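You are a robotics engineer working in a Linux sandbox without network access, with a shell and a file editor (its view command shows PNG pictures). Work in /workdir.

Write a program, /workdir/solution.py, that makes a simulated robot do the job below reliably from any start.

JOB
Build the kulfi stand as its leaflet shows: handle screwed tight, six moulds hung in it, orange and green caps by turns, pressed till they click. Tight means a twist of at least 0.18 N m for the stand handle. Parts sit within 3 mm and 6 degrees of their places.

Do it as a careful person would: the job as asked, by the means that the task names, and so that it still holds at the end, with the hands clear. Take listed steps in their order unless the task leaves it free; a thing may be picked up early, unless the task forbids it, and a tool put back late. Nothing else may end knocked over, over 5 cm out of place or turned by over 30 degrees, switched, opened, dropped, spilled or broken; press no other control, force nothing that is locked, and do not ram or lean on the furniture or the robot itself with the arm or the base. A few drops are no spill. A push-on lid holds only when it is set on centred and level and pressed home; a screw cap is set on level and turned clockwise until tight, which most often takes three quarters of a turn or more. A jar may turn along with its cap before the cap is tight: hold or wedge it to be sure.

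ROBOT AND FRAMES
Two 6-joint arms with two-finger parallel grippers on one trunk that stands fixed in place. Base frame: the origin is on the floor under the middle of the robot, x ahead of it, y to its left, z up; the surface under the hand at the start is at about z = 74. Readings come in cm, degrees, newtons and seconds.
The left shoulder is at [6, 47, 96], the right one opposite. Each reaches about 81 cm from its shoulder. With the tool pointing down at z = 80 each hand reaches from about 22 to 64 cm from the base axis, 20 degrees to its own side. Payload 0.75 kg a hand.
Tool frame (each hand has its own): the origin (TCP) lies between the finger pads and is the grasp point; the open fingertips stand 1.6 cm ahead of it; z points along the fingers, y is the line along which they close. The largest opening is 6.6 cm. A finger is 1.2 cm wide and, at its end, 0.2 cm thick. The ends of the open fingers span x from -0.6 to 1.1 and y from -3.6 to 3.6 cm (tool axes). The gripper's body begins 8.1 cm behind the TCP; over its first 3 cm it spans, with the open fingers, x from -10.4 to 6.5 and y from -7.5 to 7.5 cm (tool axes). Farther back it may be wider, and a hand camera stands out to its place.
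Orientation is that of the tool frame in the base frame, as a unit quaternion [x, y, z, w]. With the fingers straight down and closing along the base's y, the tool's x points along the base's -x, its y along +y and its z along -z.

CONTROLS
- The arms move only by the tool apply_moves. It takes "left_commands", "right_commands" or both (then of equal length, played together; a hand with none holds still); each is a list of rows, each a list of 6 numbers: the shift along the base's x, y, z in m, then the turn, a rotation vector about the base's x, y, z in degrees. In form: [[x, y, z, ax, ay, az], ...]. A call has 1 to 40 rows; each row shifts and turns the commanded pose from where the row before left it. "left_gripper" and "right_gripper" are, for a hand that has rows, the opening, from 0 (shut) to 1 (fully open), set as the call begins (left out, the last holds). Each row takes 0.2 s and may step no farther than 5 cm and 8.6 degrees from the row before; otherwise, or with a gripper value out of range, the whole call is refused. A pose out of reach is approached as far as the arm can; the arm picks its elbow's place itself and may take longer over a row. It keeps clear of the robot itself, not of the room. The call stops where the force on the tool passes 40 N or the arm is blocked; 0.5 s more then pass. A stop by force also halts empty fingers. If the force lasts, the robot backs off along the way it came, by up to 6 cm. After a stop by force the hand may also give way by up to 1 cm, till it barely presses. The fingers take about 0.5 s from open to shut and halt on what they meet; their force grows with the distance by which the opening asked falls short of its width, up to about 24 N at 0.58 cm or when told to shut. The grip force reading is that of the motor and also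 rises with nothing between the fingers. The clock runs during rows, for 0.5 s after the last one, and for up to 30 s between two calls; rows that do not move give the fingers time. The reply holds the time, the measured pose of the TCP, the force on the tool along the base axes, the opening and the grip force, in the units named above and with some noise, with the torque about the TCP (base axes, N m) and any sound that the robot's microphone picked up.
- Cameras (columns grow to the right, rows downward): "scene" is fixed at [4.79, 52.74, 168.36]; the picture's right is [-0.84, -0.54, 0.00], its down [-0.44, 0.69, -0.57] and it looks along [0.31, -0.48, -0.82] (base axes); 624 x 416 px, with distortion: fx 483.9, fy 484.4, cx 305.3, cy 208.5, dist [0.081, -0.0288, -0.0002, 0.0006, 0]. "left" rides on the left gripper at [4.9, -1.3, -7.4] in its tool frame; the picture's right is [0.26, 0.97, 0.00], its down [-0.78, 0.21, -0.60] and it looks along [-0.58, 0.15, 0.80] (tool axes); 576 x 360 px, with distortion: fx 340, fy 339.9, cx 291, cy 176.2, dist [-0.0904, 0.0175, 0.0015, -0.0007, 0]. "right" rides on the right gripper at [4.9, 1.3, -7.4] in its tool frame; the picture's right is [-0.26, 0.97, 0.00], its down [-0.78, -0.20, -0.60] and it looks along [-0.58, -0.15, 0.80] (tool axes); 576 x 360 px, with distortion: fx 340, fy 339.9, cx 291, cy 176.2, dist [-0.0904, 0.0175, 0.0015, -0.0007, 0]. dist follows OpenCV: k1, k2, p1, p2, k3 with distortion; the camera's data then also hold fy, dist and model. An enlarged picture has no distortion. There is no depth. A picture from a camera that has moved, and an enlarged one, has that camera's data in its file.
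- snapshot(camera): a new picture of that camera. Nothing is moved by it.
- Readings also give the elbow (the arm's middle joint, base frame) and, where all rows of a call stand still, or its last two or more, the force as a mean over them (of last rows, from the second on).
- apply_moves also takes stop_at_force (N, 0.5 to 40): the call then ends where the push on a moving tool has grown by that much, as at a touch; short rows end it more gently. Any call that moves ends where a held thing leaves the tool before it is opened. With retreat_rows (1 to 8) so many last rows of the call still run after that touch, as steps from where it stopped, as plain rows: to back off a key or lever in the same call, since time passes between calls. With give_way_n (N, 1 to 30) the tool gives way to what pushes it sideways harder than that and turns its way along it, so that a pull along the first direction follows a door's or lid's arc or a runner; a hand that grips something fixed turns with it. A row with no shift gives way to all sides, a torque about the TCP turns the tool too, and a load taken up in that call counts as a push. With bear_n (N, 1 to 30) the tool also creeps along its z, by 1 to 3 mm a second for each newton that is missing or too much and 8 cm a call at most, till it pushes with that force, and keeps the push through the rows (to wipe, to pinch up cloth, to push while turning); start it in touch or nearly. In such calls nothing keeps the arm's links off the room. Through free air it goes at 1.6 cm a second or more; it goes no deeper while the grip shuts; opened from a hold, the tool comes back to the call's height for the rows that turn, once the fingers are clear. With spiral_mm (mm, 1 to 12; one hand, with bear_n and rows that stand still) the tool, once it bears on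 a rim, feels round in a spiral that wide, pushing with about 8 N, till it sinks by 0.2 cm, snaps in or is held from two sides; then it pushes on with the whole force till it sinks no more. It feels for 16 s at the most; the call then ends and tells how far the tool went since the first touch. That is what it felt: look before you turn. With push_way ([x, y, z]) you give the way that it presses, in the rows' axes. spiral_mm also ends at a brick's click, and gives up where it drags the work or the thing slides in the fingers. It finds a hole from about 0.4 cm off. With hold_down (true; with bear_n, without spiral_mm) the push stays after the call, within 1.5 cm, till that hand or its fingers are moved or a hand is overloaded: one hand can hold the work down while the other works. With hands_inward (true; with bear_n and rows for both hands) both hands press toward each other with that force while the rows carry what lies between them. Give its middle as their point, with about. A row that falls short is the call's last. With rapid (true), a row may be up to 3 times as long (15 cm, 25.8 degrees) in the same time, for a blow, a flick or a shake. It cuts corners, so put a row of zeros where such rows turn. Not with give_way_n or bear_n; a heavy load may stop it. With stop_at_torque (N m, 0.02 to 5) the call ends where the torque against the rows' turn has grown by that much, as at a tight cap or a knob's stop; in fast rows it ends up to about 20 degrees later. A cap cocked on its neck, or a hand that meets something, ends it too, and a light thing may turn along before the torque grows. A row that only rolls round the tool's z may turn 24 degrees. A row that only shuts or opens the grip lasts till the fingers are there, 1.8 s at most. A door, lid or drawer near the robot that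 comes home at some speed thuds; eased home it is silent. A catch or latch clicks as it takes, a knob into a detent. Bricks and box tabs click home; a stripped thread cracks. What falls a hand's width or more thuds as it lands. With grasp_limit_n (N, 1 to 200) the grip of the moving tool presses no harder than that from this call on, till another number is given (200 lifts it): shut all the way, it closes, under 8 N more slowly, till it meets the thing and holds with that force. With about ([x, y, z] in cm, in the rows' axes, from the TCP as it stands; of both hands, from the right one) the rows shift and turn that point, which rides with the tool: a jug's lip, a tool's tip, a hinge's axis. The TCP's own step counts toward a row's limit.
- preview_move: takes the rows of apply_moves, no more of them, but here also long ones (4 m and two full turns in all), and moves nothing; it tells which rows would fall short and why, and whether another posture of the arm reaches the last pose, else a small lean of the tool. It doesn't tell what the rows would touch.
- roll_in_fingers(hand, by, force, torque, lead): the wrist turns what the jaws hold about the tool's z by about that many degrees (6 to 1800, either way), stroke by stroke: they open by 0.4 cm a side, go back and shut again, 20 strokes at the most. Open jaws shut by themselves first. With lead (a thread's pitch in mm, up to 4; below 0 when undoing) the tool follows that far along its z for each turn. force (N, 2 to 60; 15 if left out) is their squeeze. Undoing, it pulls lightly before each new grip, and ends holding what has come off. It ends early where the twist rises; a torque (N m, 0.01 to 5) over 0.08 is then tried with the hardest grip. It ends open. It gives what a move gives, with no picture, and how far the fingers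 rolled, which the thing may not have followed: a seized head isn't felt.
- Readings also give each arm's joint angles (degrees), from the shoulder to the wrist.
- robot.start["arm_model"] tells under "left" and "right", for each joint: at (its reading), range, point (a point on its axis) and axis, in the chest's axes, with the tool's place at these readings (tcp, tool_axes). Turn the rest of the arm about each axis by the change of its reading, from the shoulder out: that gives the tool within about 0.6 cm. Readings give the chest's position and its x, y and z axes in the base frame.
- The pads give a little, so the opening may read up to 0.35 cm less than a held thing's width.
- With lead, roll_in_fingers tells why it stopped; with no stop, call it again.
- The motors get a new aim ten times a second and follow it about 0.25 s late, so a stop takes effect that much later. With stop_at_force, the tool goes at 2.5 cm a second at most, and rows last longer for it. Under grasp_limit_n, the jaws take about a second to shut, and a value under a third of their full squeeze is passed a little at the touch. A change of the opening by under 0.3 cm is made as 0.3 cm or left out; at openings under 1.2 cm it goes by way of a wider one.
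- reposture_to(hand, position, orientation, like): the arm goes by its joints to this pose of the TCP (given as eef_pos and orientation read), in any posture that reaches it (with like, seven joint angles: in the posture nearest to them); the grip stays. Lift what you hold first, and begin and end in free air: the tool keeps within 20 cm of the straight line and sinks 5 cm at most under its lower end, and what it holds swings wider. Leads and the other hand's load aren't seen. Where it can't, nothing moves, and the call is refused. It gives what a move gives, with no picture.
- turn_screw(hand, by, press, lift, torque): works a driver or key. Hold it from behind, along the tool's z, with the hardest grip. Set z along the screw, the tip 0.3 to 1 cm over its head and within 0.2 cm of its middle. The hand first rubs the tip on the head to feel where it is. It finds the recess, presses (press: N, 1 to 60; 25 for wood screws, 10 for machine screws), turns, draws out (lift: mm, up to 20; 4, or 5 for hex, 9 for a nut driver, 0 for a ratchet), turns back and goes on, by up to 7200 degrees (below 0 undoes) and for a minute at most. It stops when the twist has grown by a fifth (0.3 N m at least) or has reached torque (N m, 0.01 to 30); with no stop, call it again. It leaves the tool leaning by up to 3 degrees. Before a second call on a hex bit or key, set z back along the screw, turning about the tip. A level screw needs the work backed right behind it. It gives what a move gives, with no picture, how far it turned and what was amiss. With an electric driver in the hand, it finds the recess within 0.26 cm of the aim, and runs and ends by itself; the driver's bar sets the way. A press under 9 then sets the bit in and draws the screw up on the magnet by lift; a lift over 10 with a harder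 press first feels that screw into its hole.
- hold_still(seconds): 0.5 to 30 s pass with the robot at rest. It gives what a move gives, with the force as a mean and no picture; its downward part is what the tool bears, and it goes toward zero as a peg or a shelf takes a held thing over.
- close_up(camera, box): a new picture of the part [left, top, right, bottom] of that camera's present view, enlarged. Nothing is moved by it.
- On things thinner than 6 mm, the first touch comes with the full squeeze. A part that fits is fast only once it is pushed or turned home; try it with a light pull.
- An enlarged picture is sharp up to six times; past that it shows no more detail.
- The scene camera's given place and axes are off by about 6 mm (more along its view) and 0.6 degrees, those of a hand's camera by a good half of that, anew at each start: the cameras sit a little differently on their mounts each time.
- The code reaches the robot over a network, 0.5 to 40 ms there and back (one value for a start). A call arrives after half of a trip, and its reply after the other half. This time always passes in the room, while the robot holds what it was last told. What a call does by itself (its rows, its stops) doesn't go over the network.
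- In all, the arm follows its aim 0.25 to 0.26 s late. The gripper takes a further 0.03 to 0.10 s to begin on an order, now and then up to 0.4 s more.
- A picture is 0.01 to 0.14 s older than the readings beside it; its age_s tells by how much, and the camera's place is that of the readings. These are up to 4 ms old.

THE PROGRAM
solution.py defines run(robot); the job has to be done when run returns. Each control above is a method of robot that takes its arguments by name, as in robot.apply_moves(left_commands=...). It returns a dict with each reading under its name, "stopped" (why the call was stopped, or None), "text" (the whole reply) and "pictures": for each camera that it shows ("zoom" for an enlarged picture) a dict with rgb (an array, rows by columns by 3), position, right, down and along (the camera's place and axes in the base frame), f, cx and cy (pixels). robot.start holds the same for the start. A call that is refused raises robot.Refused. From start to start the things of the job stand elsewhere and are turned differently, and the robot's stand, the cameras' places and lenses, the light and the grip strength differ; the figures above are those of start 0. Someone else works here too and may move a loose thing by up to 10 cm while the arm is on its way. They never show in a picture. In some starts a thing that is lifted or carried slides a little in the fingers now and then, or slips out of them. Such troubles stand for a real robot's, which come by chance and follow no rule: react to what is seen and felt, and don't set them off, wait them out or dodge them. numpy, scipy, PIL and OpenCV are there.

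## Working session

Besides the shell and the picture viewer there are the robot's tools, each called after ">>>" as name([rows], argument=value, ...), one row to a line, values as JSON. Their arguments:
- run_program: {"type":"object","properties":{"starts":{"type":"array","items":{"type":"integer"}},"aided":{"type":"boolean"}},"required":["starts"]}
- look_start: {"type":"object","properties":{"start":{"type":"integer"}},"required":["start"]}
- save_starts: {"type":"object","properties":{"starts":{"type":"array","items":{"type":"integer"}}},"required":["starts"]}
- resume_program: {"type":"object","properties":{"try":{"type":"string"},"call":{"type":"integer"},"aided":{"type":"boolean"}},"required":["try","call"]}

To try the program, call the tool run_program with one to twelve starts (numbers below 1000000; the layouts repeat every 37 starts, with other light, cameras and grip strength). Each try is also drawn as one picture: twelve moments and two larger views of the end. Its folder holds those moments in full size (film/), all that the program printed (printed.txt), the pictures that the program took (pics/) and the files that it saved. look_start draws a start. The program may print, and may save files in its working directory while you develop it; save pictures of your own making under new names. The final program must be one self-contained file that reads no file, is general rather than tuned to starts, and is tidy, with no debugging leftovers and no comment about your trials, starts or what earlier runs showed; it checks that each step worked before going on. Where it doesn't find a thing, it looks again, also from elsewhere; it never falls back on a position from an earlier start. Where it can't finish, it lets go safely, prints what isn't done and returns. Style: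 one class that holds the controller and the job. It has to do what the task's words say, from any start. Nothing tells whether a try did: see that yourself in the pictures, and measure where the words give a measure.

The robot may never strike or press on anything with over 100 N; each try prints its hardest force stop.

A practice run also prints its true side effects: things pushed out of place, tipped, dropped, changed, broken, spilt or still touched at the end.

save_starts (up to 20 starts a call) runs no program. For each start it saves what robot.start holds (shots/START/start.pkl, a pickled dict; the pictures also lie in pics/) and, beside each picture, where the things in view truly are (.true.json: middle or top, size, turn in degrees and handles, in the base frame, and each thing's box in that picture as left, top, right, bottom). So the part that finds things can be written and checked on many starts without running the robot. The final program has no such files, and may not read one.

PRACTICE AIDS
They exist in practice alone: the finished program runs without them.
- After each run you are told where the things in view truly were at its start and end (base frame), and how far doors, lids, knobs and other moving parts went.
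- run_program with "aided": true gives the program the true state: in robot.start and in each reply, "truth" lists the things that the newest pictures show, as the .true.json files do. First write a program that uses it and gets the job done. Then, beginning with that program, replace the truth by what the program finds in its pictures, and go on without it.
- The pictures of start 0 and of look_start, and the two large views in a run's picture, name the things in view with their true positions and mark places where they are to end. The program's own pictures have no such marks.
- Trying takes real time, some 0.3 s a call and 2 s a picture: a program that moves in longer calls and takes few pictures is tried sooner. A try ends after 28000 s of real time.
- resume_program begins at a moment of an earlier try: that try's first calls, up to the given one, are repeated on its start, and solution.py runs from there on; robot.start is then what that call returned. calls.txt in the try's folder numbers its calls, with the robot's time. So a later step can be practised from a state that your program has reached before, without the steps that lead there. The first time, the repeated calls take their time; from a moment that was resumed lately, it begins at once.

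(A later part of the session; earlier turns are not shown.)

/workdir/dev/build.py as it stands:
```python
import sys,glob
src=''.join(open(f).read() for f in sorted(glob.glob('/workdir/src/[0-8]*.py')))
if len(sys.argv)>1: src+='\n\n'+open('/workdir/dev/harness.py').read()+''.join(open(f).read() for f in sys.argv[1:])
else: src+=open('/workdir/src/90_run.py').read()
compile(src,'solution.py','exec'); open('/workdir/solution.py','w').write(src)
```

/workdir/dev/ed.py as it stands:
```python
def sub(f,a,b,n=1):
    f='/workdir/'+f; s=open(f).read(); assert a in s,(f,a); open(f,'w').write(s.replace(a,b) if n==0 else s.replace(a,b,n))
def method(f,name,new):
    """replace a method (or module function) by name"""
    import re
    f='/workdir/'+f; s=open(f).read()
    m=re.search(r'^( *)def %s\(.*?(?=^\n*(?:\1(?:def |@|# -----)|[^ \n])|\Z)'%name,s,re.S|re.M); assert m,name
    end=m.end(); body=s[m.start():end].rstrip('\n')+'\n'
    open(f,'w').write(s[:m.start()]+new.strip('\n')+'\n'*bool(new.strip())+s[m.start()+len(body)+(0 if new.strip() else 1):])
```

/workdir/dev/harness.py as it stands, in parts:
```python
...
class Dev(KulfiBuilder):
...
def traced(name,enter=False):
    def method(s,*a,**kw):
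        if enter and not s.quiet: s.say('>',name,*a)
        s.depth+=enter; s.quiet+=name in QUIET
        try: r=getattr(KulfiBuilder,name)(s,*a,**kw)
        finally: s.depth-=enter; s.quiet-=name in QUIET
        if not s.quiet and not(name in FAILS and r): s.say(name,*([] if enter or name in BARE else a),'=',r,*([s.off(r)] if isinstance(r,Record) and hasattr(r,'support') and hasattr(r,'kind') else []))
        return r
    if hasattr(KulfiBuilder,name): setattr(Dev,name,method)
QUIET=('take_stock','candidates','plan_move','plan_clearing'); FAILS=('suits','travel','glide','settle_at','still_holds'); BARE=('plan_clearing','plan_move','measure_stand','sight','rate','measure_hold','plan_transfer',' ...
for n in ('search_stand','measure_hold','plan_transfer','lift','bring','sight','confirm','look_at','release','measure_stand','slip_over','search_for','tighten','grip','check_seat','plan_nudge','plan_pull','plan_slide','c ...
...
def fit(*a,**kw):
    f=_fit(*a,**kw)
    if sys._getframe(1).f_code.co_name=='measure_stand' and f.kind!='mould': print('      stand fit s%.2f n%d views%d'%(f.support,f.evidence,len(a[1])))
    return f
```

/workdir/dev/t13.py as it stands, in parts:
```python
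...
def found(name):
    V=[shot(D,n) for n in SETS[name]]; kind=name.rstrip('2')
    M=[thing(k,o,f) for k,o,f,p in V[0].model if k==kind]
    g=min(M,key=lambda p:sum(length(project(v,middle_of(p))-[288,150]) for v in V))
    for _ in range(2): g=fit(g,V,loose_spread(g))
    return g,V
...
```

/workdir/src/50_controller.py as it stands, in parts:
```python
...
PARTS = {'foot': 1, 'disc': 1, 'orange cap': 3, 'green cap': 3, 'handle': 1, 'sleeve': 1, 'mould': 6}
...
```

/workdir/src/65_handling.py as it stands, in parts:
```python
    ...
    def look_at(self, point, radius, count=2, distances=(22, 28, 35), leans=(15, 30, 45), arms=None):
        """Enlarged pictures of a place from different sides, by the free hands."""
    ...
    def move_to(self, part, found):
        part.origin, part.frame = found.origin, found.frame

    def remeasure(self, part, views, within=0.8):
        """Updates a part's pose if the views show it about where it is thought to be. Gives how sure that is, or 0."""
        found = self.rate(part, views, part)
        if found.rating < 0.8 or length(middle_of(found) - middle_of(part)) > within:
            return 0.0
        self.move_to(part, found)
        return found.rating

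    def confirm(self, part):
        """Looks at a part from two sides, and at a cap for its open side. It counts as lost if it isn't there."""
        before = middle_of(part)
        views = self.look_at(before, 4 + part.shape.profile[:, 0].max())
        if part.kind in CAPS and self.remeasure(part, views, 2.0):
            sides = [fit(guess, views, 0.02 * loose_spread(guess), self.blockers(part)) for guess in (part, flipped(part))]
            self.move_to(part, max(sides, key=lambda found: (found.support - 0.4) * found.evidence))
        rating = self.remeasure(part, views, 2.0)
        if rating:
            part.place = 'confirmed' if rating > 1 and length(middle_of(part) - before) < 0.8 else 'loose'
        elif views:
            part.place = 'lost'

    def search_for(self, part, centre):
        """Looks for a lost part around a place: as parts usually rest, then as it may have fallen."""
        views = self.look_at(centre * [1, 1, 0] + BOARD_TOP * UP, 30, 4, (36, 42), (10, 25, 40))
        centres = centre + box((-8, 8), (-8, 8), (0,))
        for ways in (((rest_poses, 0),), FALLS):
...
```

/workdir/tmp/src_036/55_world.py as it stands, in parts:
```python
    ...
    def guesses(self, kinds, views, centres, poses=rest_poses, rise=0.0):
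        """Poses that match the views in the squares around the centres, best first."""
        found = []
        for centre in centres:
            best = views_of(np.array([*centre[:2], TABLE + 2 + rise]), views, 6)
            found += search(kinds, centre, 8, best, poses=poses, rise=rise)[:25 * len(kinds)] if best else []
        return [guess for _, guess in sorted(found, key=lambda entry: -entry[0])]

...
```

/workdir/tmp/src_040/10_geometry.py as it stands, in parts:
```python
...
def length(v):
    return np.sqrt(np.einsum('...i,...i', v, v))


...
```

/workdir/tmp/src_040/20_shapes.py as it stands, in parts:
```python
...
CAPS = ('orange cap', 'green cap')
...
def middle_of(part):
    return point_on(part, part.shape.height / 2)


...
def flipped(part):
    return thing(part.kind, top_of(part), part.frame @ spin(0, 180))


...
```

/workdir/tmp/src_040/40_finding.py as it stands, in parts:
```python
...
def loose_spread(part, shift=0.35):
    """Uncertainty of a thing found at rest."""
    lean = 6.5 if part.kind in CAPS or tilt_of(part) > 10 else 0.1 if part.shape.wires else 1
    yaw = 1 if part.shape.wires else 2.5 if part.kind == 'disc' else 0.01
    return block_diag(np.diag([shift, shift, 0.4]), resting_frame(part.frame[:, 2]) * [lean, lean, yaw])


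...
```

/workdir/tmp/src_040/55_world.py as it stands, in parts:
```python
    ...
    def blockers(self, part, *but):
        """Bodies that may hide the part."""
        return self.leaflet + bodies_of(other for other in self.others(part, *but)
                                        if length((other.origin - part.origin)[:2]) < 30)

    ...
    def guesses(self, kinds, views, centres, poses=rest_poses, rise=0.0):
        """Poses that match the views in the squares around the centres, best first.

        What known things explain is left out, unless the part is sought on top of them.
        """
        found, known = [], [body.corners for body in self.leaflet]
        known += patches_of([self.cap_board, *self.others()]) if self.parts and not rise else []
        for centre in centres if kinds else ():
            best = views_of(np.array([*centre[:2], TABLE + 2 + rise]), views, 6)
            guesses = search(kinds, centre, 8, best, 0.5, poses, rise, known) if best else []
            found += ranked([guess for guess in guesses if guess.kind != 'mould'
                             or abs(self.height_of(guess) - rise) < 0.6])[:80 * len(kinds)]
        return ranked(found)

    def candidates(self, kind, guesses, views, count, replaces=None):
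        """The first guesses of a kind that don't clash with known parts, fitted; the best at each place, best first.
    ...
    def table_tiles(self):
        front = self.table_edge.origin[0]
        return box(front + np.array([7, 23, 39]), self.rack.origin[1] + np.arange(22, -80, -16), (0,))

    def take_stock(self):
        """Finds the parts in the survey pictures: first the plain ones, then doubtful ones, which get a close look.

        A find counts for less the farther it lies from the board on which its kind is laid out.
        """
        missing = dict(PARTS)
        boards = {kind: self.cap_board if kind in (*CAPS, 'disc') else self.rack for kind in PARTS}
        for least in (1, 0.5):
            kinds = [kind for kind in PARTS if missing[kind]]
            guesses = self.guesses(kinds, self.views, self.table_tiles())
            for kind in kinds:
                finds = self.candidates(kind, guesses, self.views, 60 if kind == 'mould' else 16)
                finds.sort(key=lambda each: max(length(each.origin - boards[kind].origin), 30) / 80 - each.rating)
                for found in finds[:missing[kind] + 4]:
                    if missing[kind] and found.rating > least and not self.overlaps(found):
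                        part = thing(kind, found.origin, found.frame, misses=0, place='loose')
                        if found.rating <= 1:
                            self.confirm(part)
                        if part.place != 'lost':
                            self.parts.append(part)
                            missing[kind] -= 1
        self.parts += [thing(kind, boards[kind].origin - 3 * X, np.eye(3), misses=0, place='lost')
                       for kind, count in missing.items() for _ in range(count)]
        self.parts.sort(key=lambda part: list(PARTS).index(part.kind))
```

View /workdir/tmp/a.png

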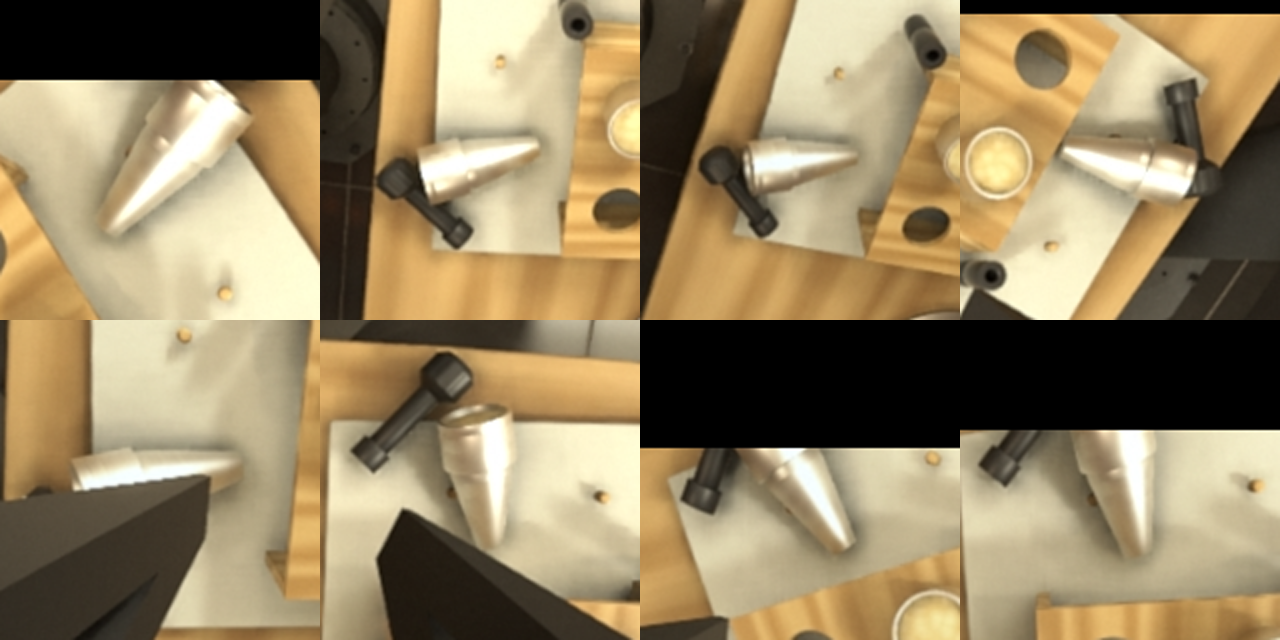

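```bash
cd /workdir && cat > tmp/e.py <<'E'
import sys; sys.path.insert(0,'dev')
from ed import *
sub('src/55_world.py','''        for least in (1, 0.5):
            kinds = [kind for kind in PARTS if missing[kind]]
            guesses = self.guesses(kinds, self.views, self.table_tiles())
            for kind in kinds:
                finds = self.candidates(kind, guesses, self.views, 60 if kind == 'mould' else 16)
''','''        for least, radius, count in ((1, np.inf, 14), (0.5, 34, 36)):
            kinds = [kind for kind in PARTS if missing[kind]]
            tiles = [tile for tile in self.table_tiles()
                     if any(length((tile - boards[kind].origin)[:2]) < radius for kind in kinds)]
            guesses = self.guesses(kinds, self.views, tiles)
            for kind in kinds:
                finds = self.candidates(kind, guesses, self.views, count * (4 if kind == 'mould' else 1))
''')
sub('src/55_world.py','for centre in centres if kinds else ():','for centre in centres:')
E
python3 tmp/e.py && python3 dev/build.py dev/full.py && cd dev; export OMP_NUM_THREADS=1; python3 t40.py 31 14 19 32 35 & python3 t40.py 7 25 30 33 28; wait
```

```text
7 48s ?mould[39.13 18.57 75.9 ] t76.6 e0.8
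31 52s
25 61s
14 61s
30 37s mould[58.53 25.73 79.42] t0.4:loose e1.6 mould[63.45 12.63 78.56] t0.7:loose e1.6
19 37s
33 37s
32 57s ?mould[69.27 54.53 75.48] t82.7 e0.7
28 36s
35 35s
```

```bash
cd /workdir && cat > tmp/e.py <<'E'
import sys; sys.path.insert(0,'dev')
from ed import *
method('src/65_handling.py','confirm','''    def confirm(self, part):
        """Looks at a part from two sides, and at a cap for its open side. It counts as lost if it isn't there."""
        before = middle_of(part)
        views = self.look_at(before, 4 + part.shape.profile[:, 0].max())
        finds = self.candidates(part.kind, [part], views, 1, part)
        if finds and finds[0].rating > 0.8 and length(middle_of(finds[0]) - before) < 2:
            self.move_to(part, finds[0])
            if part.kind in CAPS:
                sides = [fit(side, views, 0.02 * loose_spread(side), self.blockers(part))
                         for side in (part, flipped(part))]
                self.move_to(part, max(sides, key=lambda found: (found.support - 0.4) * found.evidence))
        rating = self.remeasure(part, views, 2.0)
        if rating:
            part.place = 'confirmed' if rating > 1 and length(middle_of(part) - before) < 0.8 else 'loose'
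        elif views:
            part.place = 'lost'
''')
sub('dev/harness.py',"FAILS=('suits',","FAILS=('suits',")
sub('dev/harness.py',"        if not s.quiet and not(name in FAILS and r):","        if not s.quiet and not(name in FAILS and r) and not(name=='candidates' and a[3]==1):")
E
python3 tmp/e.py && python3 dev/build.py dev/full.py && rm -rf tmp/src_040 && cp -r src tmp/src_040
```

```text
(no output)
```

>>> run_program(starts=[32,34,36,54,62,68,45,69], aided=true)

```text
start 32: the program ran to its end; ended at 1537 s after 1117 calls; force stops 0; side effects: none; picture: runs/040_start32/film.png
truly, at the start (base frame, cm): kulfi stand foot middle [48.7, 7.1, 79.1], turned -57.0 degrees; black sleeve middle [39.7, 44.8, 77.7], turned -161.0 degrees; holed disc middle [62.9, -19.5, 75.8], turned -88.0 degrees; kulfi mould middle [46.9, 41.9, 76.5], turned 92.0 degrees; kulfi mould middle [59.2, 46.5, 79.1], turned 3.0 degrees; kulfi mould middle [69.8, 54.2, 75.8], turned 150.0 degrees; kulfi mould middle [52.0, 32.0, 79.5], turned 90.0 degrees; kulfi mould middle [60.0, 32.0, 79.5], turned 90.0 degrees; kulfi mould middle [76.7, 40.8, 75.8], turned 48.0 degrees; stand handle middle [37.7, 33.0, 75.8], turned 103.0 degrees; orange cap middle [37.2, -7.8, 75.2], turned 2.0 degrees; green cap middle [40.4, -28.8, 75.6], turned 77.0 degrees; orange cap middle [42.2, -20.2, 75.6], turned 92.0 degrees; green cap middle [49.1, -12.2, 75.6], turned 92.0 degrees; orange cap middle [49.4, -20.0, 75.6], turned 92.0 degrees; green cap middle [49.5, -31.7, 75.6], turned -94.0 degrees
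truly, at the end (base frame, cm): kulfi stand foot middle [42.5, 12.5, 79.1], turned -53.0 degrees; holed disc middle [42.5, 12.4, 82.0], turned -29.0 degrees; kulfi mould middle [37.1, 9.2, 80.1], turned 17.0 degrees; kulfi mould middle [37.1, 15.4, 80.1], turned -22.0 degrees; kulfi mould middle [42.4, 18.6, 80.1], turned 113.0 degrees; kulfi mould middle [42.6, 6.2, 80.1], turned 60.0 degrees; kulfi mould middle [47.9, 15.6, 80.1], turned 176.0 degrees; kulfi mould middle [76.7, 40.8, 75.7], turned 40.0 degrees; stand handle middle [42.5, 12.5, 87.2], turned 36.0 degrees; orange cap middle [37.2, -7.8, 75.2], turned 2.0 degrees; green cap middle [40.4, -28.8, 75.6], turned 77.0 degrees; orange cap middle [42.2, -20.2, 75.6], turned 92.0 degrees; green cap middle [49.1, -12.2, 75.6], turned 92.0 degrees; orange cap middle [49.4, -20.0, 75.6], turned 92.0 degrees; green cap middle [49.5, -31.7, 75.6], turned -94.0 degrees; tiffin lid middle [48.0, 54.8, 75.4], turned 90.0 degrees

start 34: the program ran to its end; ended at 1169 s after 1069 calls; force stops 0; side effects: none; picture: runs/040_start34/film.png
truly, at the start (base frame, cm): kulfi stand foot middle [57.3, 3.8, 79.1], turned 76.0 degrees; black sleeve middle [47.0, 40.1, 77.7], turned -46.0 degrees; holed disc middle [64.2, -23.2, 75.8], turned -87.0 degrees; kulfi mould middle [52.0, 35.0, 79.5], turned 90.0 degrees; kulfi mould middle [60.0, 35.0, 79.5], turned 90.0 degrees; kulfi mould middle [64.5, 43.2, 79.1], turned 44.0 degrees; kulfi mould middle [54.9, 19.4, 79.1], turned 155.0 degrees; kulfi mould middle [60.0, 27.0, 79.5], turned 90.0 degrees; kulfi mould middle [68.0, 27.0, 79.5], turned 90.0 degrees; stand handle middle [43.7, 17.9, 75.7], turned -82.0 degrees; orange cap middle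 [43.0, -16.7, 75.6], turned 93.0 degrees; green cap middle [40.8, -37.1, 75.3], turned 72.0 degrees; orange cap middle [43.5, -24.5, 75.6], turned 93.0 degrees; green cap middle [49.9, -13.5, 75.6], turned 20.0 degrees; orange cap middle [50.7, -24.0, 75.6], turned 93.0 degrees; green cap middle [51.2, -36.4, 75.6], turned -41.0 degrees
truly, at the end (base frame, cm): kulfi stand foot middle [44.5, 9.2, 79.1], turned 74.0 degrees; holed disc middle [44.5, 9.2, 82.0], turned -30.0 degrees; kulfi mould middle [44.4, 3.0, 80.1], turned 52.0 degrees; kulfi mould middle [39.0, 6.1, 80.1], turned 99.0 degrees; kulfi mould middle [49.9, 12.2, 80.1], turned -57.0 degrees; kulfi mould middle [39.1, 12.4, 80.1], turned 131.0 degrees; kulfi mould middle [49.9, 6.1, 80.1], turned 27.0 degrees; kulfi mould middle [44.5, 15.4, 80.1], turned 1.0 degrees; stand handle middle [44.5, 9.2, 87.2], turned -71.0 degrees; orange cap middle [49.9, 6.1, 84.0], turned 30.0 degrees; green cap middle [39.1, 12.4, 84.0], turned -106.0 degrees; orange cap middle [39.0, 6.1, 84.0], turned -81.0 degrees; green cap middle [49.9, 12.2, 84.0], turned -132.0 degrees; orange cap middle [44.5, 15.4, 84.0], turned 125.0 degrees; green cap middle [44.4, 3.0, 84.0], turned -138.0 degrees; red tiffin tin middle [42.9, 60.2, 76.3], turned -90.0 degrees

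start 36: the program ran to its end; ended at 1198 s after 1077 calls; force stops 0; side effects: none; picture: runs/040_start36/film.png
truly, at the start (base frame, cm): kulfi stand foot middle [39.5, 2.0, 79.1], turned -83.0 degrees; black sleeve middle [59.9, 40.4, 77.7], turned 109.0 degrees; holed disc middle [56.0, -30.6, 75.8], turned -172.0 degrees; kulfi mould middle [43.2, 34.4, 79.5], turned 87.0 degrees; kulfi mould middle [51.2, 34.0, 79.5], turned 87.0 degrees; kulfi mould middle [59.2, 33.6, 79.5], turned 87.0 degrees; kulfi mould middle [37.1, 13.9, 75.7], turned -28.0 degrees; kulfi mould middle [46.3, 14.6, 76.0], turned 159.0 degrees; kulfi mould middle [54.8, 19.3, 79.1], turned 160.0 degrees; stand handle middle [28.8, 31.8, 75.8], turned 113.0 degrees; orange cap middle [27.7, -17.2, 75.3], turned -167.0 degrees; green cap middle [32.5, -33.0, 75.6], turned 89.0 degrees; orange cap middle [32.6, -25.2, 75.6], turned 89.0 degrees; green cap middle [35.4, -17.5, 75.6], turned 21.0 degrees; orange cap middle [39.8, -25.3, 75.6], turned 89.0 degrees; green cap middle [40.8, -37.3, 75.6], turned 98.0 degrees
truly, at the end (base frame, cm): kulfi stand foot middle [33.3, -1.3, 79.1], turned -77.0 degrees; holed disc middle [33.3, -1.3, 82.0], turned -79.0 degrees; kulfi mould middle [28.7, -5.3, 80.1], turned -3.0 degrees; kulfi mould middle [34.5, -7.4, 80.1], turned -94.0 degrees; kulfi mould middle [32.2, 4.8, 80.1], turned 25.0 degrees; kulfi mould middle [27.5, 0.6, 80.1], turned -78.0 degrees; kulfi mould middle [38.1, 2.7, 80.1], turned 69.0 degrees; kulfi mould middle [39.2, -3.3, 80.1], turned 82.0 degrees; stand handle middle [33.3, -1.3, 87.2], turned 51.0 degrees; orange cap middle [38.1, 2.7, 84.0], turned 27.0 degrees; green cap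 middle [39.2, -3.3, 84.0], turned 17.0 degrees; orange cap middle [27.5, 0.6, 84.0], turned -140.0 degrees; green cap middle [28.7, -5.3, 84.0], turned 45.0 degrees; orange cap middle [34.5, -7.4, 84.0], turned -17.0 degrees; green cap middle [32.2, 4.8, 84.0], turned 5.0 degrees; red tiffin tin middle [32.9, 60.2, 76.3], turned -90.0 degrees

start 54: the program ran to its end; ended at 1265 s after 1125 calls; force stops 0; side effects: none; picture: runs/040_start54/film.png
truly, at the start (base frame, cm): kulfi stand foot middle [53.0, -3.8, 79.1], turned 2.0 degrees; black sleeve middle [46.9, 30.8, 77.7], turned -140.0 degrees; holed disc middle [60.8, -34.9, 75.8], turned -90.0 degrees; kulfi mould middle [47.0, 25.0, 79.5], turned 90.0 degrees; kulfi mould middle [55.0, 25.0, 79.5], turned 90.0 degrees; kulfi mould middle [63.0, 25.0, 79.5], turned 90.0 degrees; kulfi mould middle [52.0, 8.7, 79.1], turned -85.0 degrees; kulfi mould middle [62.8, 4.3, 75.7], turned 32.0 degrees; kulfi mould middle [63.0, 17.0, 79.5], turned 90.0 degrees; stand handle middle [36.2, 19.0, 76.1], turned -4.0 degrees; orange cap middle [35.2, -24.2, 75.3], turned -106.0 degrees; green cap middle [40.2, -42.7, 75.6], turned 90.0 degrees; orange cap middle [40.1, -34.9, 75.6], turned 90.0 degrees; green cap middle [44.7, -24.6, 75.6], turned -105.0 degrees; orange cap middle [47.3, -34.9, 75.6], turned 90.0 degrees; green cap middle [47.4, -42.7, 75.6], turned 90.0 degrees
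truly, at the end (base frame, cm): kulfi stand foot middle [38.7, -4.4, 79.1], turned -17.0 degrees; holed disc middle [38.7, -4.4, 82.0], turned -166.0 degrees; kulfi mould middle [37.0, -10.3, 80.1], turned 173.0 degrees; kulfi mould middle [32.7, -5.8, 80.1], turned 80.0 degrees; kulfi mould middle [34.4, 0.1, 80.1], turned 36.0 degrees; kulfi mould middle [43.1, -8.8, 80.1], turned -1.0 degrees; kulfi mould middle [44.7, -2.9, 80.1], turned -144.0 degrees; kulfi mould middle [40.5, 1.6, 80.1], turned 39.0 degrees; stand handle middle [38.7, -4.4, 87.2], turned 46.0 degrees; orange cap middle [44.7, -2.9, 84.0], turned -160.0 degrees; green cap middle [32.7, -5.8, 84.0], turned 121.0 degrees; orange cap middle [34.4, 0.1, 84.0], turned -157.0 degrees; green cap middle [40.5, 1.6, 84.0], turned -99.0 degrees; orange cap middle [37.0, -10.3, 84.0], turned -17.0 degrees; green cap middle [43.1, -8.8, 84.0], turned 58.0 degrees; red tiffin tin middle [37.9, 50.2, 76.3], turned -90.0 degrees

start 62: the program ran to its end; ended at 1196 s after 1072 calls; force stops 0; side effects: none; picture: runs/040_start62/film.png
truly, at the start (base frame, cm): kulfi stand foot middle [46.3, -6.8, 79.1], turned 167.0 degrees; black sleeve middle [35.4, 28.9, 77.7], turned -20.0 degrees; holed disc middle [58.0, -38.0, 75.8], turned -2.0 degrees; kulfi mould middle [41.5, 21.9, 76.5], turned 39.0 degrees; kulfi mould middle [51.7, 31.4, 79.1], turned -76.0 degrees; kulfi mould middle [62.6, 24.5, 79.5], turned 93.0 degrees; kulfi mould middle [39.9, 14.0, 79.1], turned 18.0 degrees; kulfi mould middle [55.0, 16.1, 79.5], turned 93.0 degrees; kulfi mould middle [63.0, 16.5, 79.5], turned 93.0 degrees; stand handle middle [32.2, 11.3, 75.7], turned 124.0 degrees; orange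 cap middle [36.7, -25.5, 75.6], turned 146.0 degrees; green cap middle [37.3, -42.8, 75.6], turned 90.0 degrees; orange cap middle [37.3, -35.0, 75.6], turned 90.0 degrees; green cap middle [47.1, -21.1, 75.3], turned -155.0 degrees; orange cap middle [44.5, -35.0, 75.6], turned 90.0 degrees; green cap middle [44.7, -45.1, 75.6], turned 169.0 degrees
truly, at the end (base frame, cm): kulfi stand foot middle [38.6, -3.9, 79.1], turned 170.0 degrees; holed disc middle [38.5, -3.8, 82.0], turned 29.0 degrees; kulfi mould middle [33.3, -0.6, 80.1], turned 159.0 degrees; kulfi mould middle [33.2, -6.9, 80.1], turned -55.0 degrees; kulfi mould middle [43.9, -7.0, 80.1], turned 62.0 degrees; kulfi mould middle [38.5, -10.0, 80.1], turned 111.0 degrees; kulfi mould middle [44.0, -0.8, 80.1], turned 36.0 degrees; kulfi mould middle [38.6, 2.4, 80.1], turned 63.0 degrees; stand handle middle [38.6, -3.9, 87.2], turned 162.0 degrees; orange cap middle [43.9, -7.0, 84.0], turned -136.0 degrees; green cap middle [33.3, -0.6, 84.0], turned 86.0 degrees; orange cap middle [33.2, -6.9, 84.0], turned 137.0 degrees; green cap middle [38.5, -10.0, 84.0], turned -159.0 degrees; orange cap middle [38.6, 2.4, 84.0], turned -11.0 degrees; green cap middle [44.0, -0.8, 84.0], turned 33.0 degrees; red tiffin tin middle [37.9, 50.2, 76.3], turned -90.0 degrees

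start 68: the program ran to its end; ended at 1306 s after 1152 calls; force stops 0; side effects: none; picture: runs/040_start68/film.png
truly, at the start (base frame, cm): kulfi stand foot middle [54.2, 3.3, 79.1], turned -96.0 degrees; black sleeve middle [37.1, 36.1, 77.7], turned -162.0 degrees; holed disc middle [55.1, -18.5, 75.8], turned 5.0 degrees; kulfi mould middle [41.8, 31.1, 79.5], turned 94.0 degrees; kulfi mould middle [49.8, 31.6, 79.5], turned 94.0 degrees; kulfi mould middle [54.8, 44.8, 75.8], turned 7.0 degrees; kulfi mould middle [32.5, 23.4, 76.6], turned -69.0 degrees; kulfi mould middle [50.4, 23.7, 79.5], turned 94.0 degrees; kulfi mould middle [58.4, 24.3, 79.5], turned 94.0 degrees; stand handle middle [28.8, 18.6, 75.7], turned -130.0 degrees; orange cap middle [29.8, -16.0, 75.6], turned -39.0 degrees; green cap middle [33.2, -35.0, 75.6], turned 139.0 degrees; orange cap middle [30.6, -25.1, 75.6], turned -73.0 degrees; green cap middle [38.1, -11.8, 75.5], turned 90.0 degrees; orange cap middle [40.6, -24.5, 75.6], turned 95.0 degrees; green cap middle [47.3, -34.6, 75.6], turned 151.0 degrees
truly, at the end (base frame, cm): kulfi stand foot middle [33.8, 2.0, 79.1], turned -88.0 degrees; holed disc middle [33.8, 2.0, 82.0], turned 19.0 degrees; kulfi mould middle [32.5, -4.0, 80.1], turned 158.0 degrees; kulfi mould middle [27.8, 0.1, 80.1], turned -67.0 degrees; kulfi mould middle [29.0, 6.1, 80.1], turned 140.0 degrees; kulfi mould middle [39.7, 4.1, 80.1], turned -18.0 degrees; kulfi mould middle [35.0, 8.1, 80.1], turned 115.0 degrees; kulfi mould middle [38.5, -2.0, 80.1], turned -161.0 degrees; stand handle middle [33.8, 2.0, 87.2], turned -157.0 degrees; orange cap middle [27.8, 0.1, 84.0], turned 128.0 degrees; green cap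 middle [32.5, -4.0, 84.0], turned -27.0 degrees; orange cap middle [35.0, 8.1, 84.0], turned 90.0 degrees; green cap middle [39.7, 4.1, 84.0], turned 98.0 degrees; orange cap middle [38.5, -2.0, 84.0], turned 6.0 degrees; green cap middle [29.0, 6.1, 84.0], turned 98.0 degrees; tiffin lid middle [38.0, 49.8, 75.4], turned 90.0 degrees

start 45: the program ran to its end; ended at 1274 s after 1078 calls; force stops 0; side effects: none; picture: runs/040_start45/film.png
truly, at the start (base frame, cm): kulfi stand foot middle [43.3, -1.2, 79.1], turned 92.0 degrees; black sleeve middle [49.2, 18.8, 77.7], turned -111.0 degrees; holed disc middle [55.8, -24.4, 75.8], turned -89.0 degrees; kulfi mould middle [46.2, 39.7, 79.1], turned -172.0 degrees; kulfi mould middle [53.2, 45.9, 75.7], turned -159.0 degrees; kulfi mould middle [58.4, 33.6, 79.5], turned 99.0 degrees; kulfi mould middle [43.9, 23.2, 79.5], turned 99.0 degrees; kulfi mould middle [51.8, 24.5, 79.5], turned 99.0 degrees; kulfi mould middle [59.7, 25.7, 79.5], turned 99.0 degrees; stand handle middle [34.2, 23.9, 76.1], turned -119.0 degrees; orange cap middle [31.3, -15.8, 75.6], turned -1.0 degrees; green cap middle [32.2, -36.7, 75.3], turned -89.0 degrees; orange cap middle [33.0, -28.3, 75.6], turned 56.0 degrees; green cap middle [39.4, -15.2, 75.6], turned 4.0 degrees; orange cap middle [42.3, -24.5, 75.6], turned 91.0 degrees; green cap middle [42.5, -32.3, 75.6], turned 91.0 degrees
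truly, at the end (base frame, cm): kulfi stand foot middle [34.0, 0.5, 79.1], turned 91.0 degrees; holed disc middle [34.0, 0.5, 82.0], turned -64.0 degrees; kulfi mould middle [30.6, -4.7, 80.1], turned 113.0 degrees; kulfi mould middle [40.3, 0.0, 80.1], turned 78.0 degrees; kulfi mould middle [27.9, 1.0, 80.1], turned 74.0 degrees; kulfi mould middle [36.7, -5.0, 80.1], turned 72.0 degrees; kulfi mould middle [37.5, 5.7, 80.1], turned -178.0 degrees; kulfi mould middle [31.3, 6.1, 80.1], turned 45.0 degrees; stand handle middle [34.0, 0.5, 87.2], turned 70.0 degrees; orange cap middle [37.5, 5.7, 84.0], turned 19.0 degrees; green cap middle [40.3, 0.0, 84.0], turned 134.0 degrees; orange cap middle [27.9, 1.0, 84.0], turned -166.0 degrees; green cap middle [31.3, 6.1, 84.0], turned -52.0 degrees; orange cap middle [36.7, -5.0, 84.0], turned 10.0 degrees; green cap middle [30.6, -4.7, 84.0], turned 156.0 degrees; red tiffin tin middle [32.9, 60.2, 76.3], turned -90.0 degrees

start 69: the program ran to its end; ended at 1744 s after 1417 calls; force stops 0; side effects: none; picture: runs/040_start69/film.png
truly, at the start (base frame, cm): kulfi stand foot middle [48.7, 7.1, 79.1], turned -57.0 degrees; black sleeve middle [39.7, 44.8, 77.7], turned -161.0 degrees; holed disc middle [62.9, -19.5, 75.8], turned -88.0 degrees; kulfi mould middle [46.9, 41.9, 76.5], turned 92.0 degrees; kulfi mould middle [59.2, 46.5, 79.1], turned 3.0 degrees; kulfi mould middle [69.8, 54.2, 75.8], turned 150.0 degrees; kulfi mould middle [52.0, 32.0, 79.5], turned 90.0 degrees; kulfi mould middle [60.0, 32.0, 79.5], turned 90.0 degrees; kulfi mould middle [76.7, 40.8, 75.8], turned 48.0 degrees; stand handle middle [37.7, 33.0, 75.8], turned 104.0 degrees; orange cap middle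 [37.2, -7.8, 75.2], turned 2.0 degrees; green cap middle [40.4, -28.8, 75.6], turned 77.0 degrees; orange cap middle [42.2, -20.2, 75.6], turned 92.0 degrees; green cap middle [49.1, -12.2, 75.6], turned 92.0 degrees; orange cap middle [49.4, -19.9, 75.6], turned 92.0 degrees; green cap middle [49.5, -31.7, 75.6], turned -94.0 degrees
truly, at the end (base frame, cm): kulfi stand foot middle [43.4, 13.1, 79.1], turned -55.0 degrees; holed disc middle [43.4, 13.1, 82.0], turned -73.0 degrees; kulfi mould middle [41.5, 19.0, 80.1], turned -131.0 degrees; kulfi mould middle [37.3, 14.5, 80.1], turned 133.0 degrees; kulfi mould middle [47.6, 17.7, 80.1], turned -118.0 degrees; kulfi mould middle [45.2, 7.1, 80.1], turned -12.0 degrees; kulfi mould middle [49.3, 11.7, 80.1], turned 133.0 degrees; kulfi mould middle [39.2, 8.6, 80.1], turned 1.0 degrees; stand handle middle [43.4, 13.1, 87.2], turned 45.0 degrees; orange cap middle [41.5, 19.0, 84.0], turned -21.0 degrees; green cap middle [37.3, 14.5, 84.0], turned 13.0 degrees; orange cap middle [39.2, 8.6, 84.0], turned -46.0 degrees; green cap middle [47.6, 17.7, 84.0], turned -138.0 degrees; orange cap middle [49.3, 11.7, 84.0], turned 95.0 degrees; green cap middle [45.2, 7.1, 84.0], turned -124.0 degrees; tiffin lid middle [48.0, 54.8, 75.4], turned 90.0 degrees
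```

```bash
cd /workdir && ls && wc -l src/*
```

```text
a
dev
p
pics
q
runs
s
shots
solution.py
src
start0
tmp
   253 src/10_geometry.py
   264 src/20_shapes.py
   131 src/30_pictures.py
   280 src/40_finding.py
   256 src/50_controller.py
   153 src/55_world.py
   296 src/60_planning.py
   395 src/65_handling.py
   386 src/70_job.py
     3 src/90_run.py
  2417 total
```

```bash
cd /workdir && N=80 W=160 ./a 040 32
```

```text
== 32
[411 480s] STOPPED apply_moves stopped in row 3 (left hand): the torque grew by the amount asked; the commanded pose is now the measured one
[419 484s] tighten left = 0.38
[472 551s] plan_move = None
[501 582s] plan_move = None
[561 637s] hang_mould = False
[600 694s] nudge = False
[639 752s] nudge = False
[800 966s] hang_mould = False
[875 1055s] measure_stand = False
[962 1224s] grip = False
[1068 1458s] grip = False
Not done: hang the moulds, press the caps on
[1117 1537s] VERDICT s1 d1 h1 m5 c0 
[1117 1537s] real 2153 s, cpu 529 s, 326 MB
```

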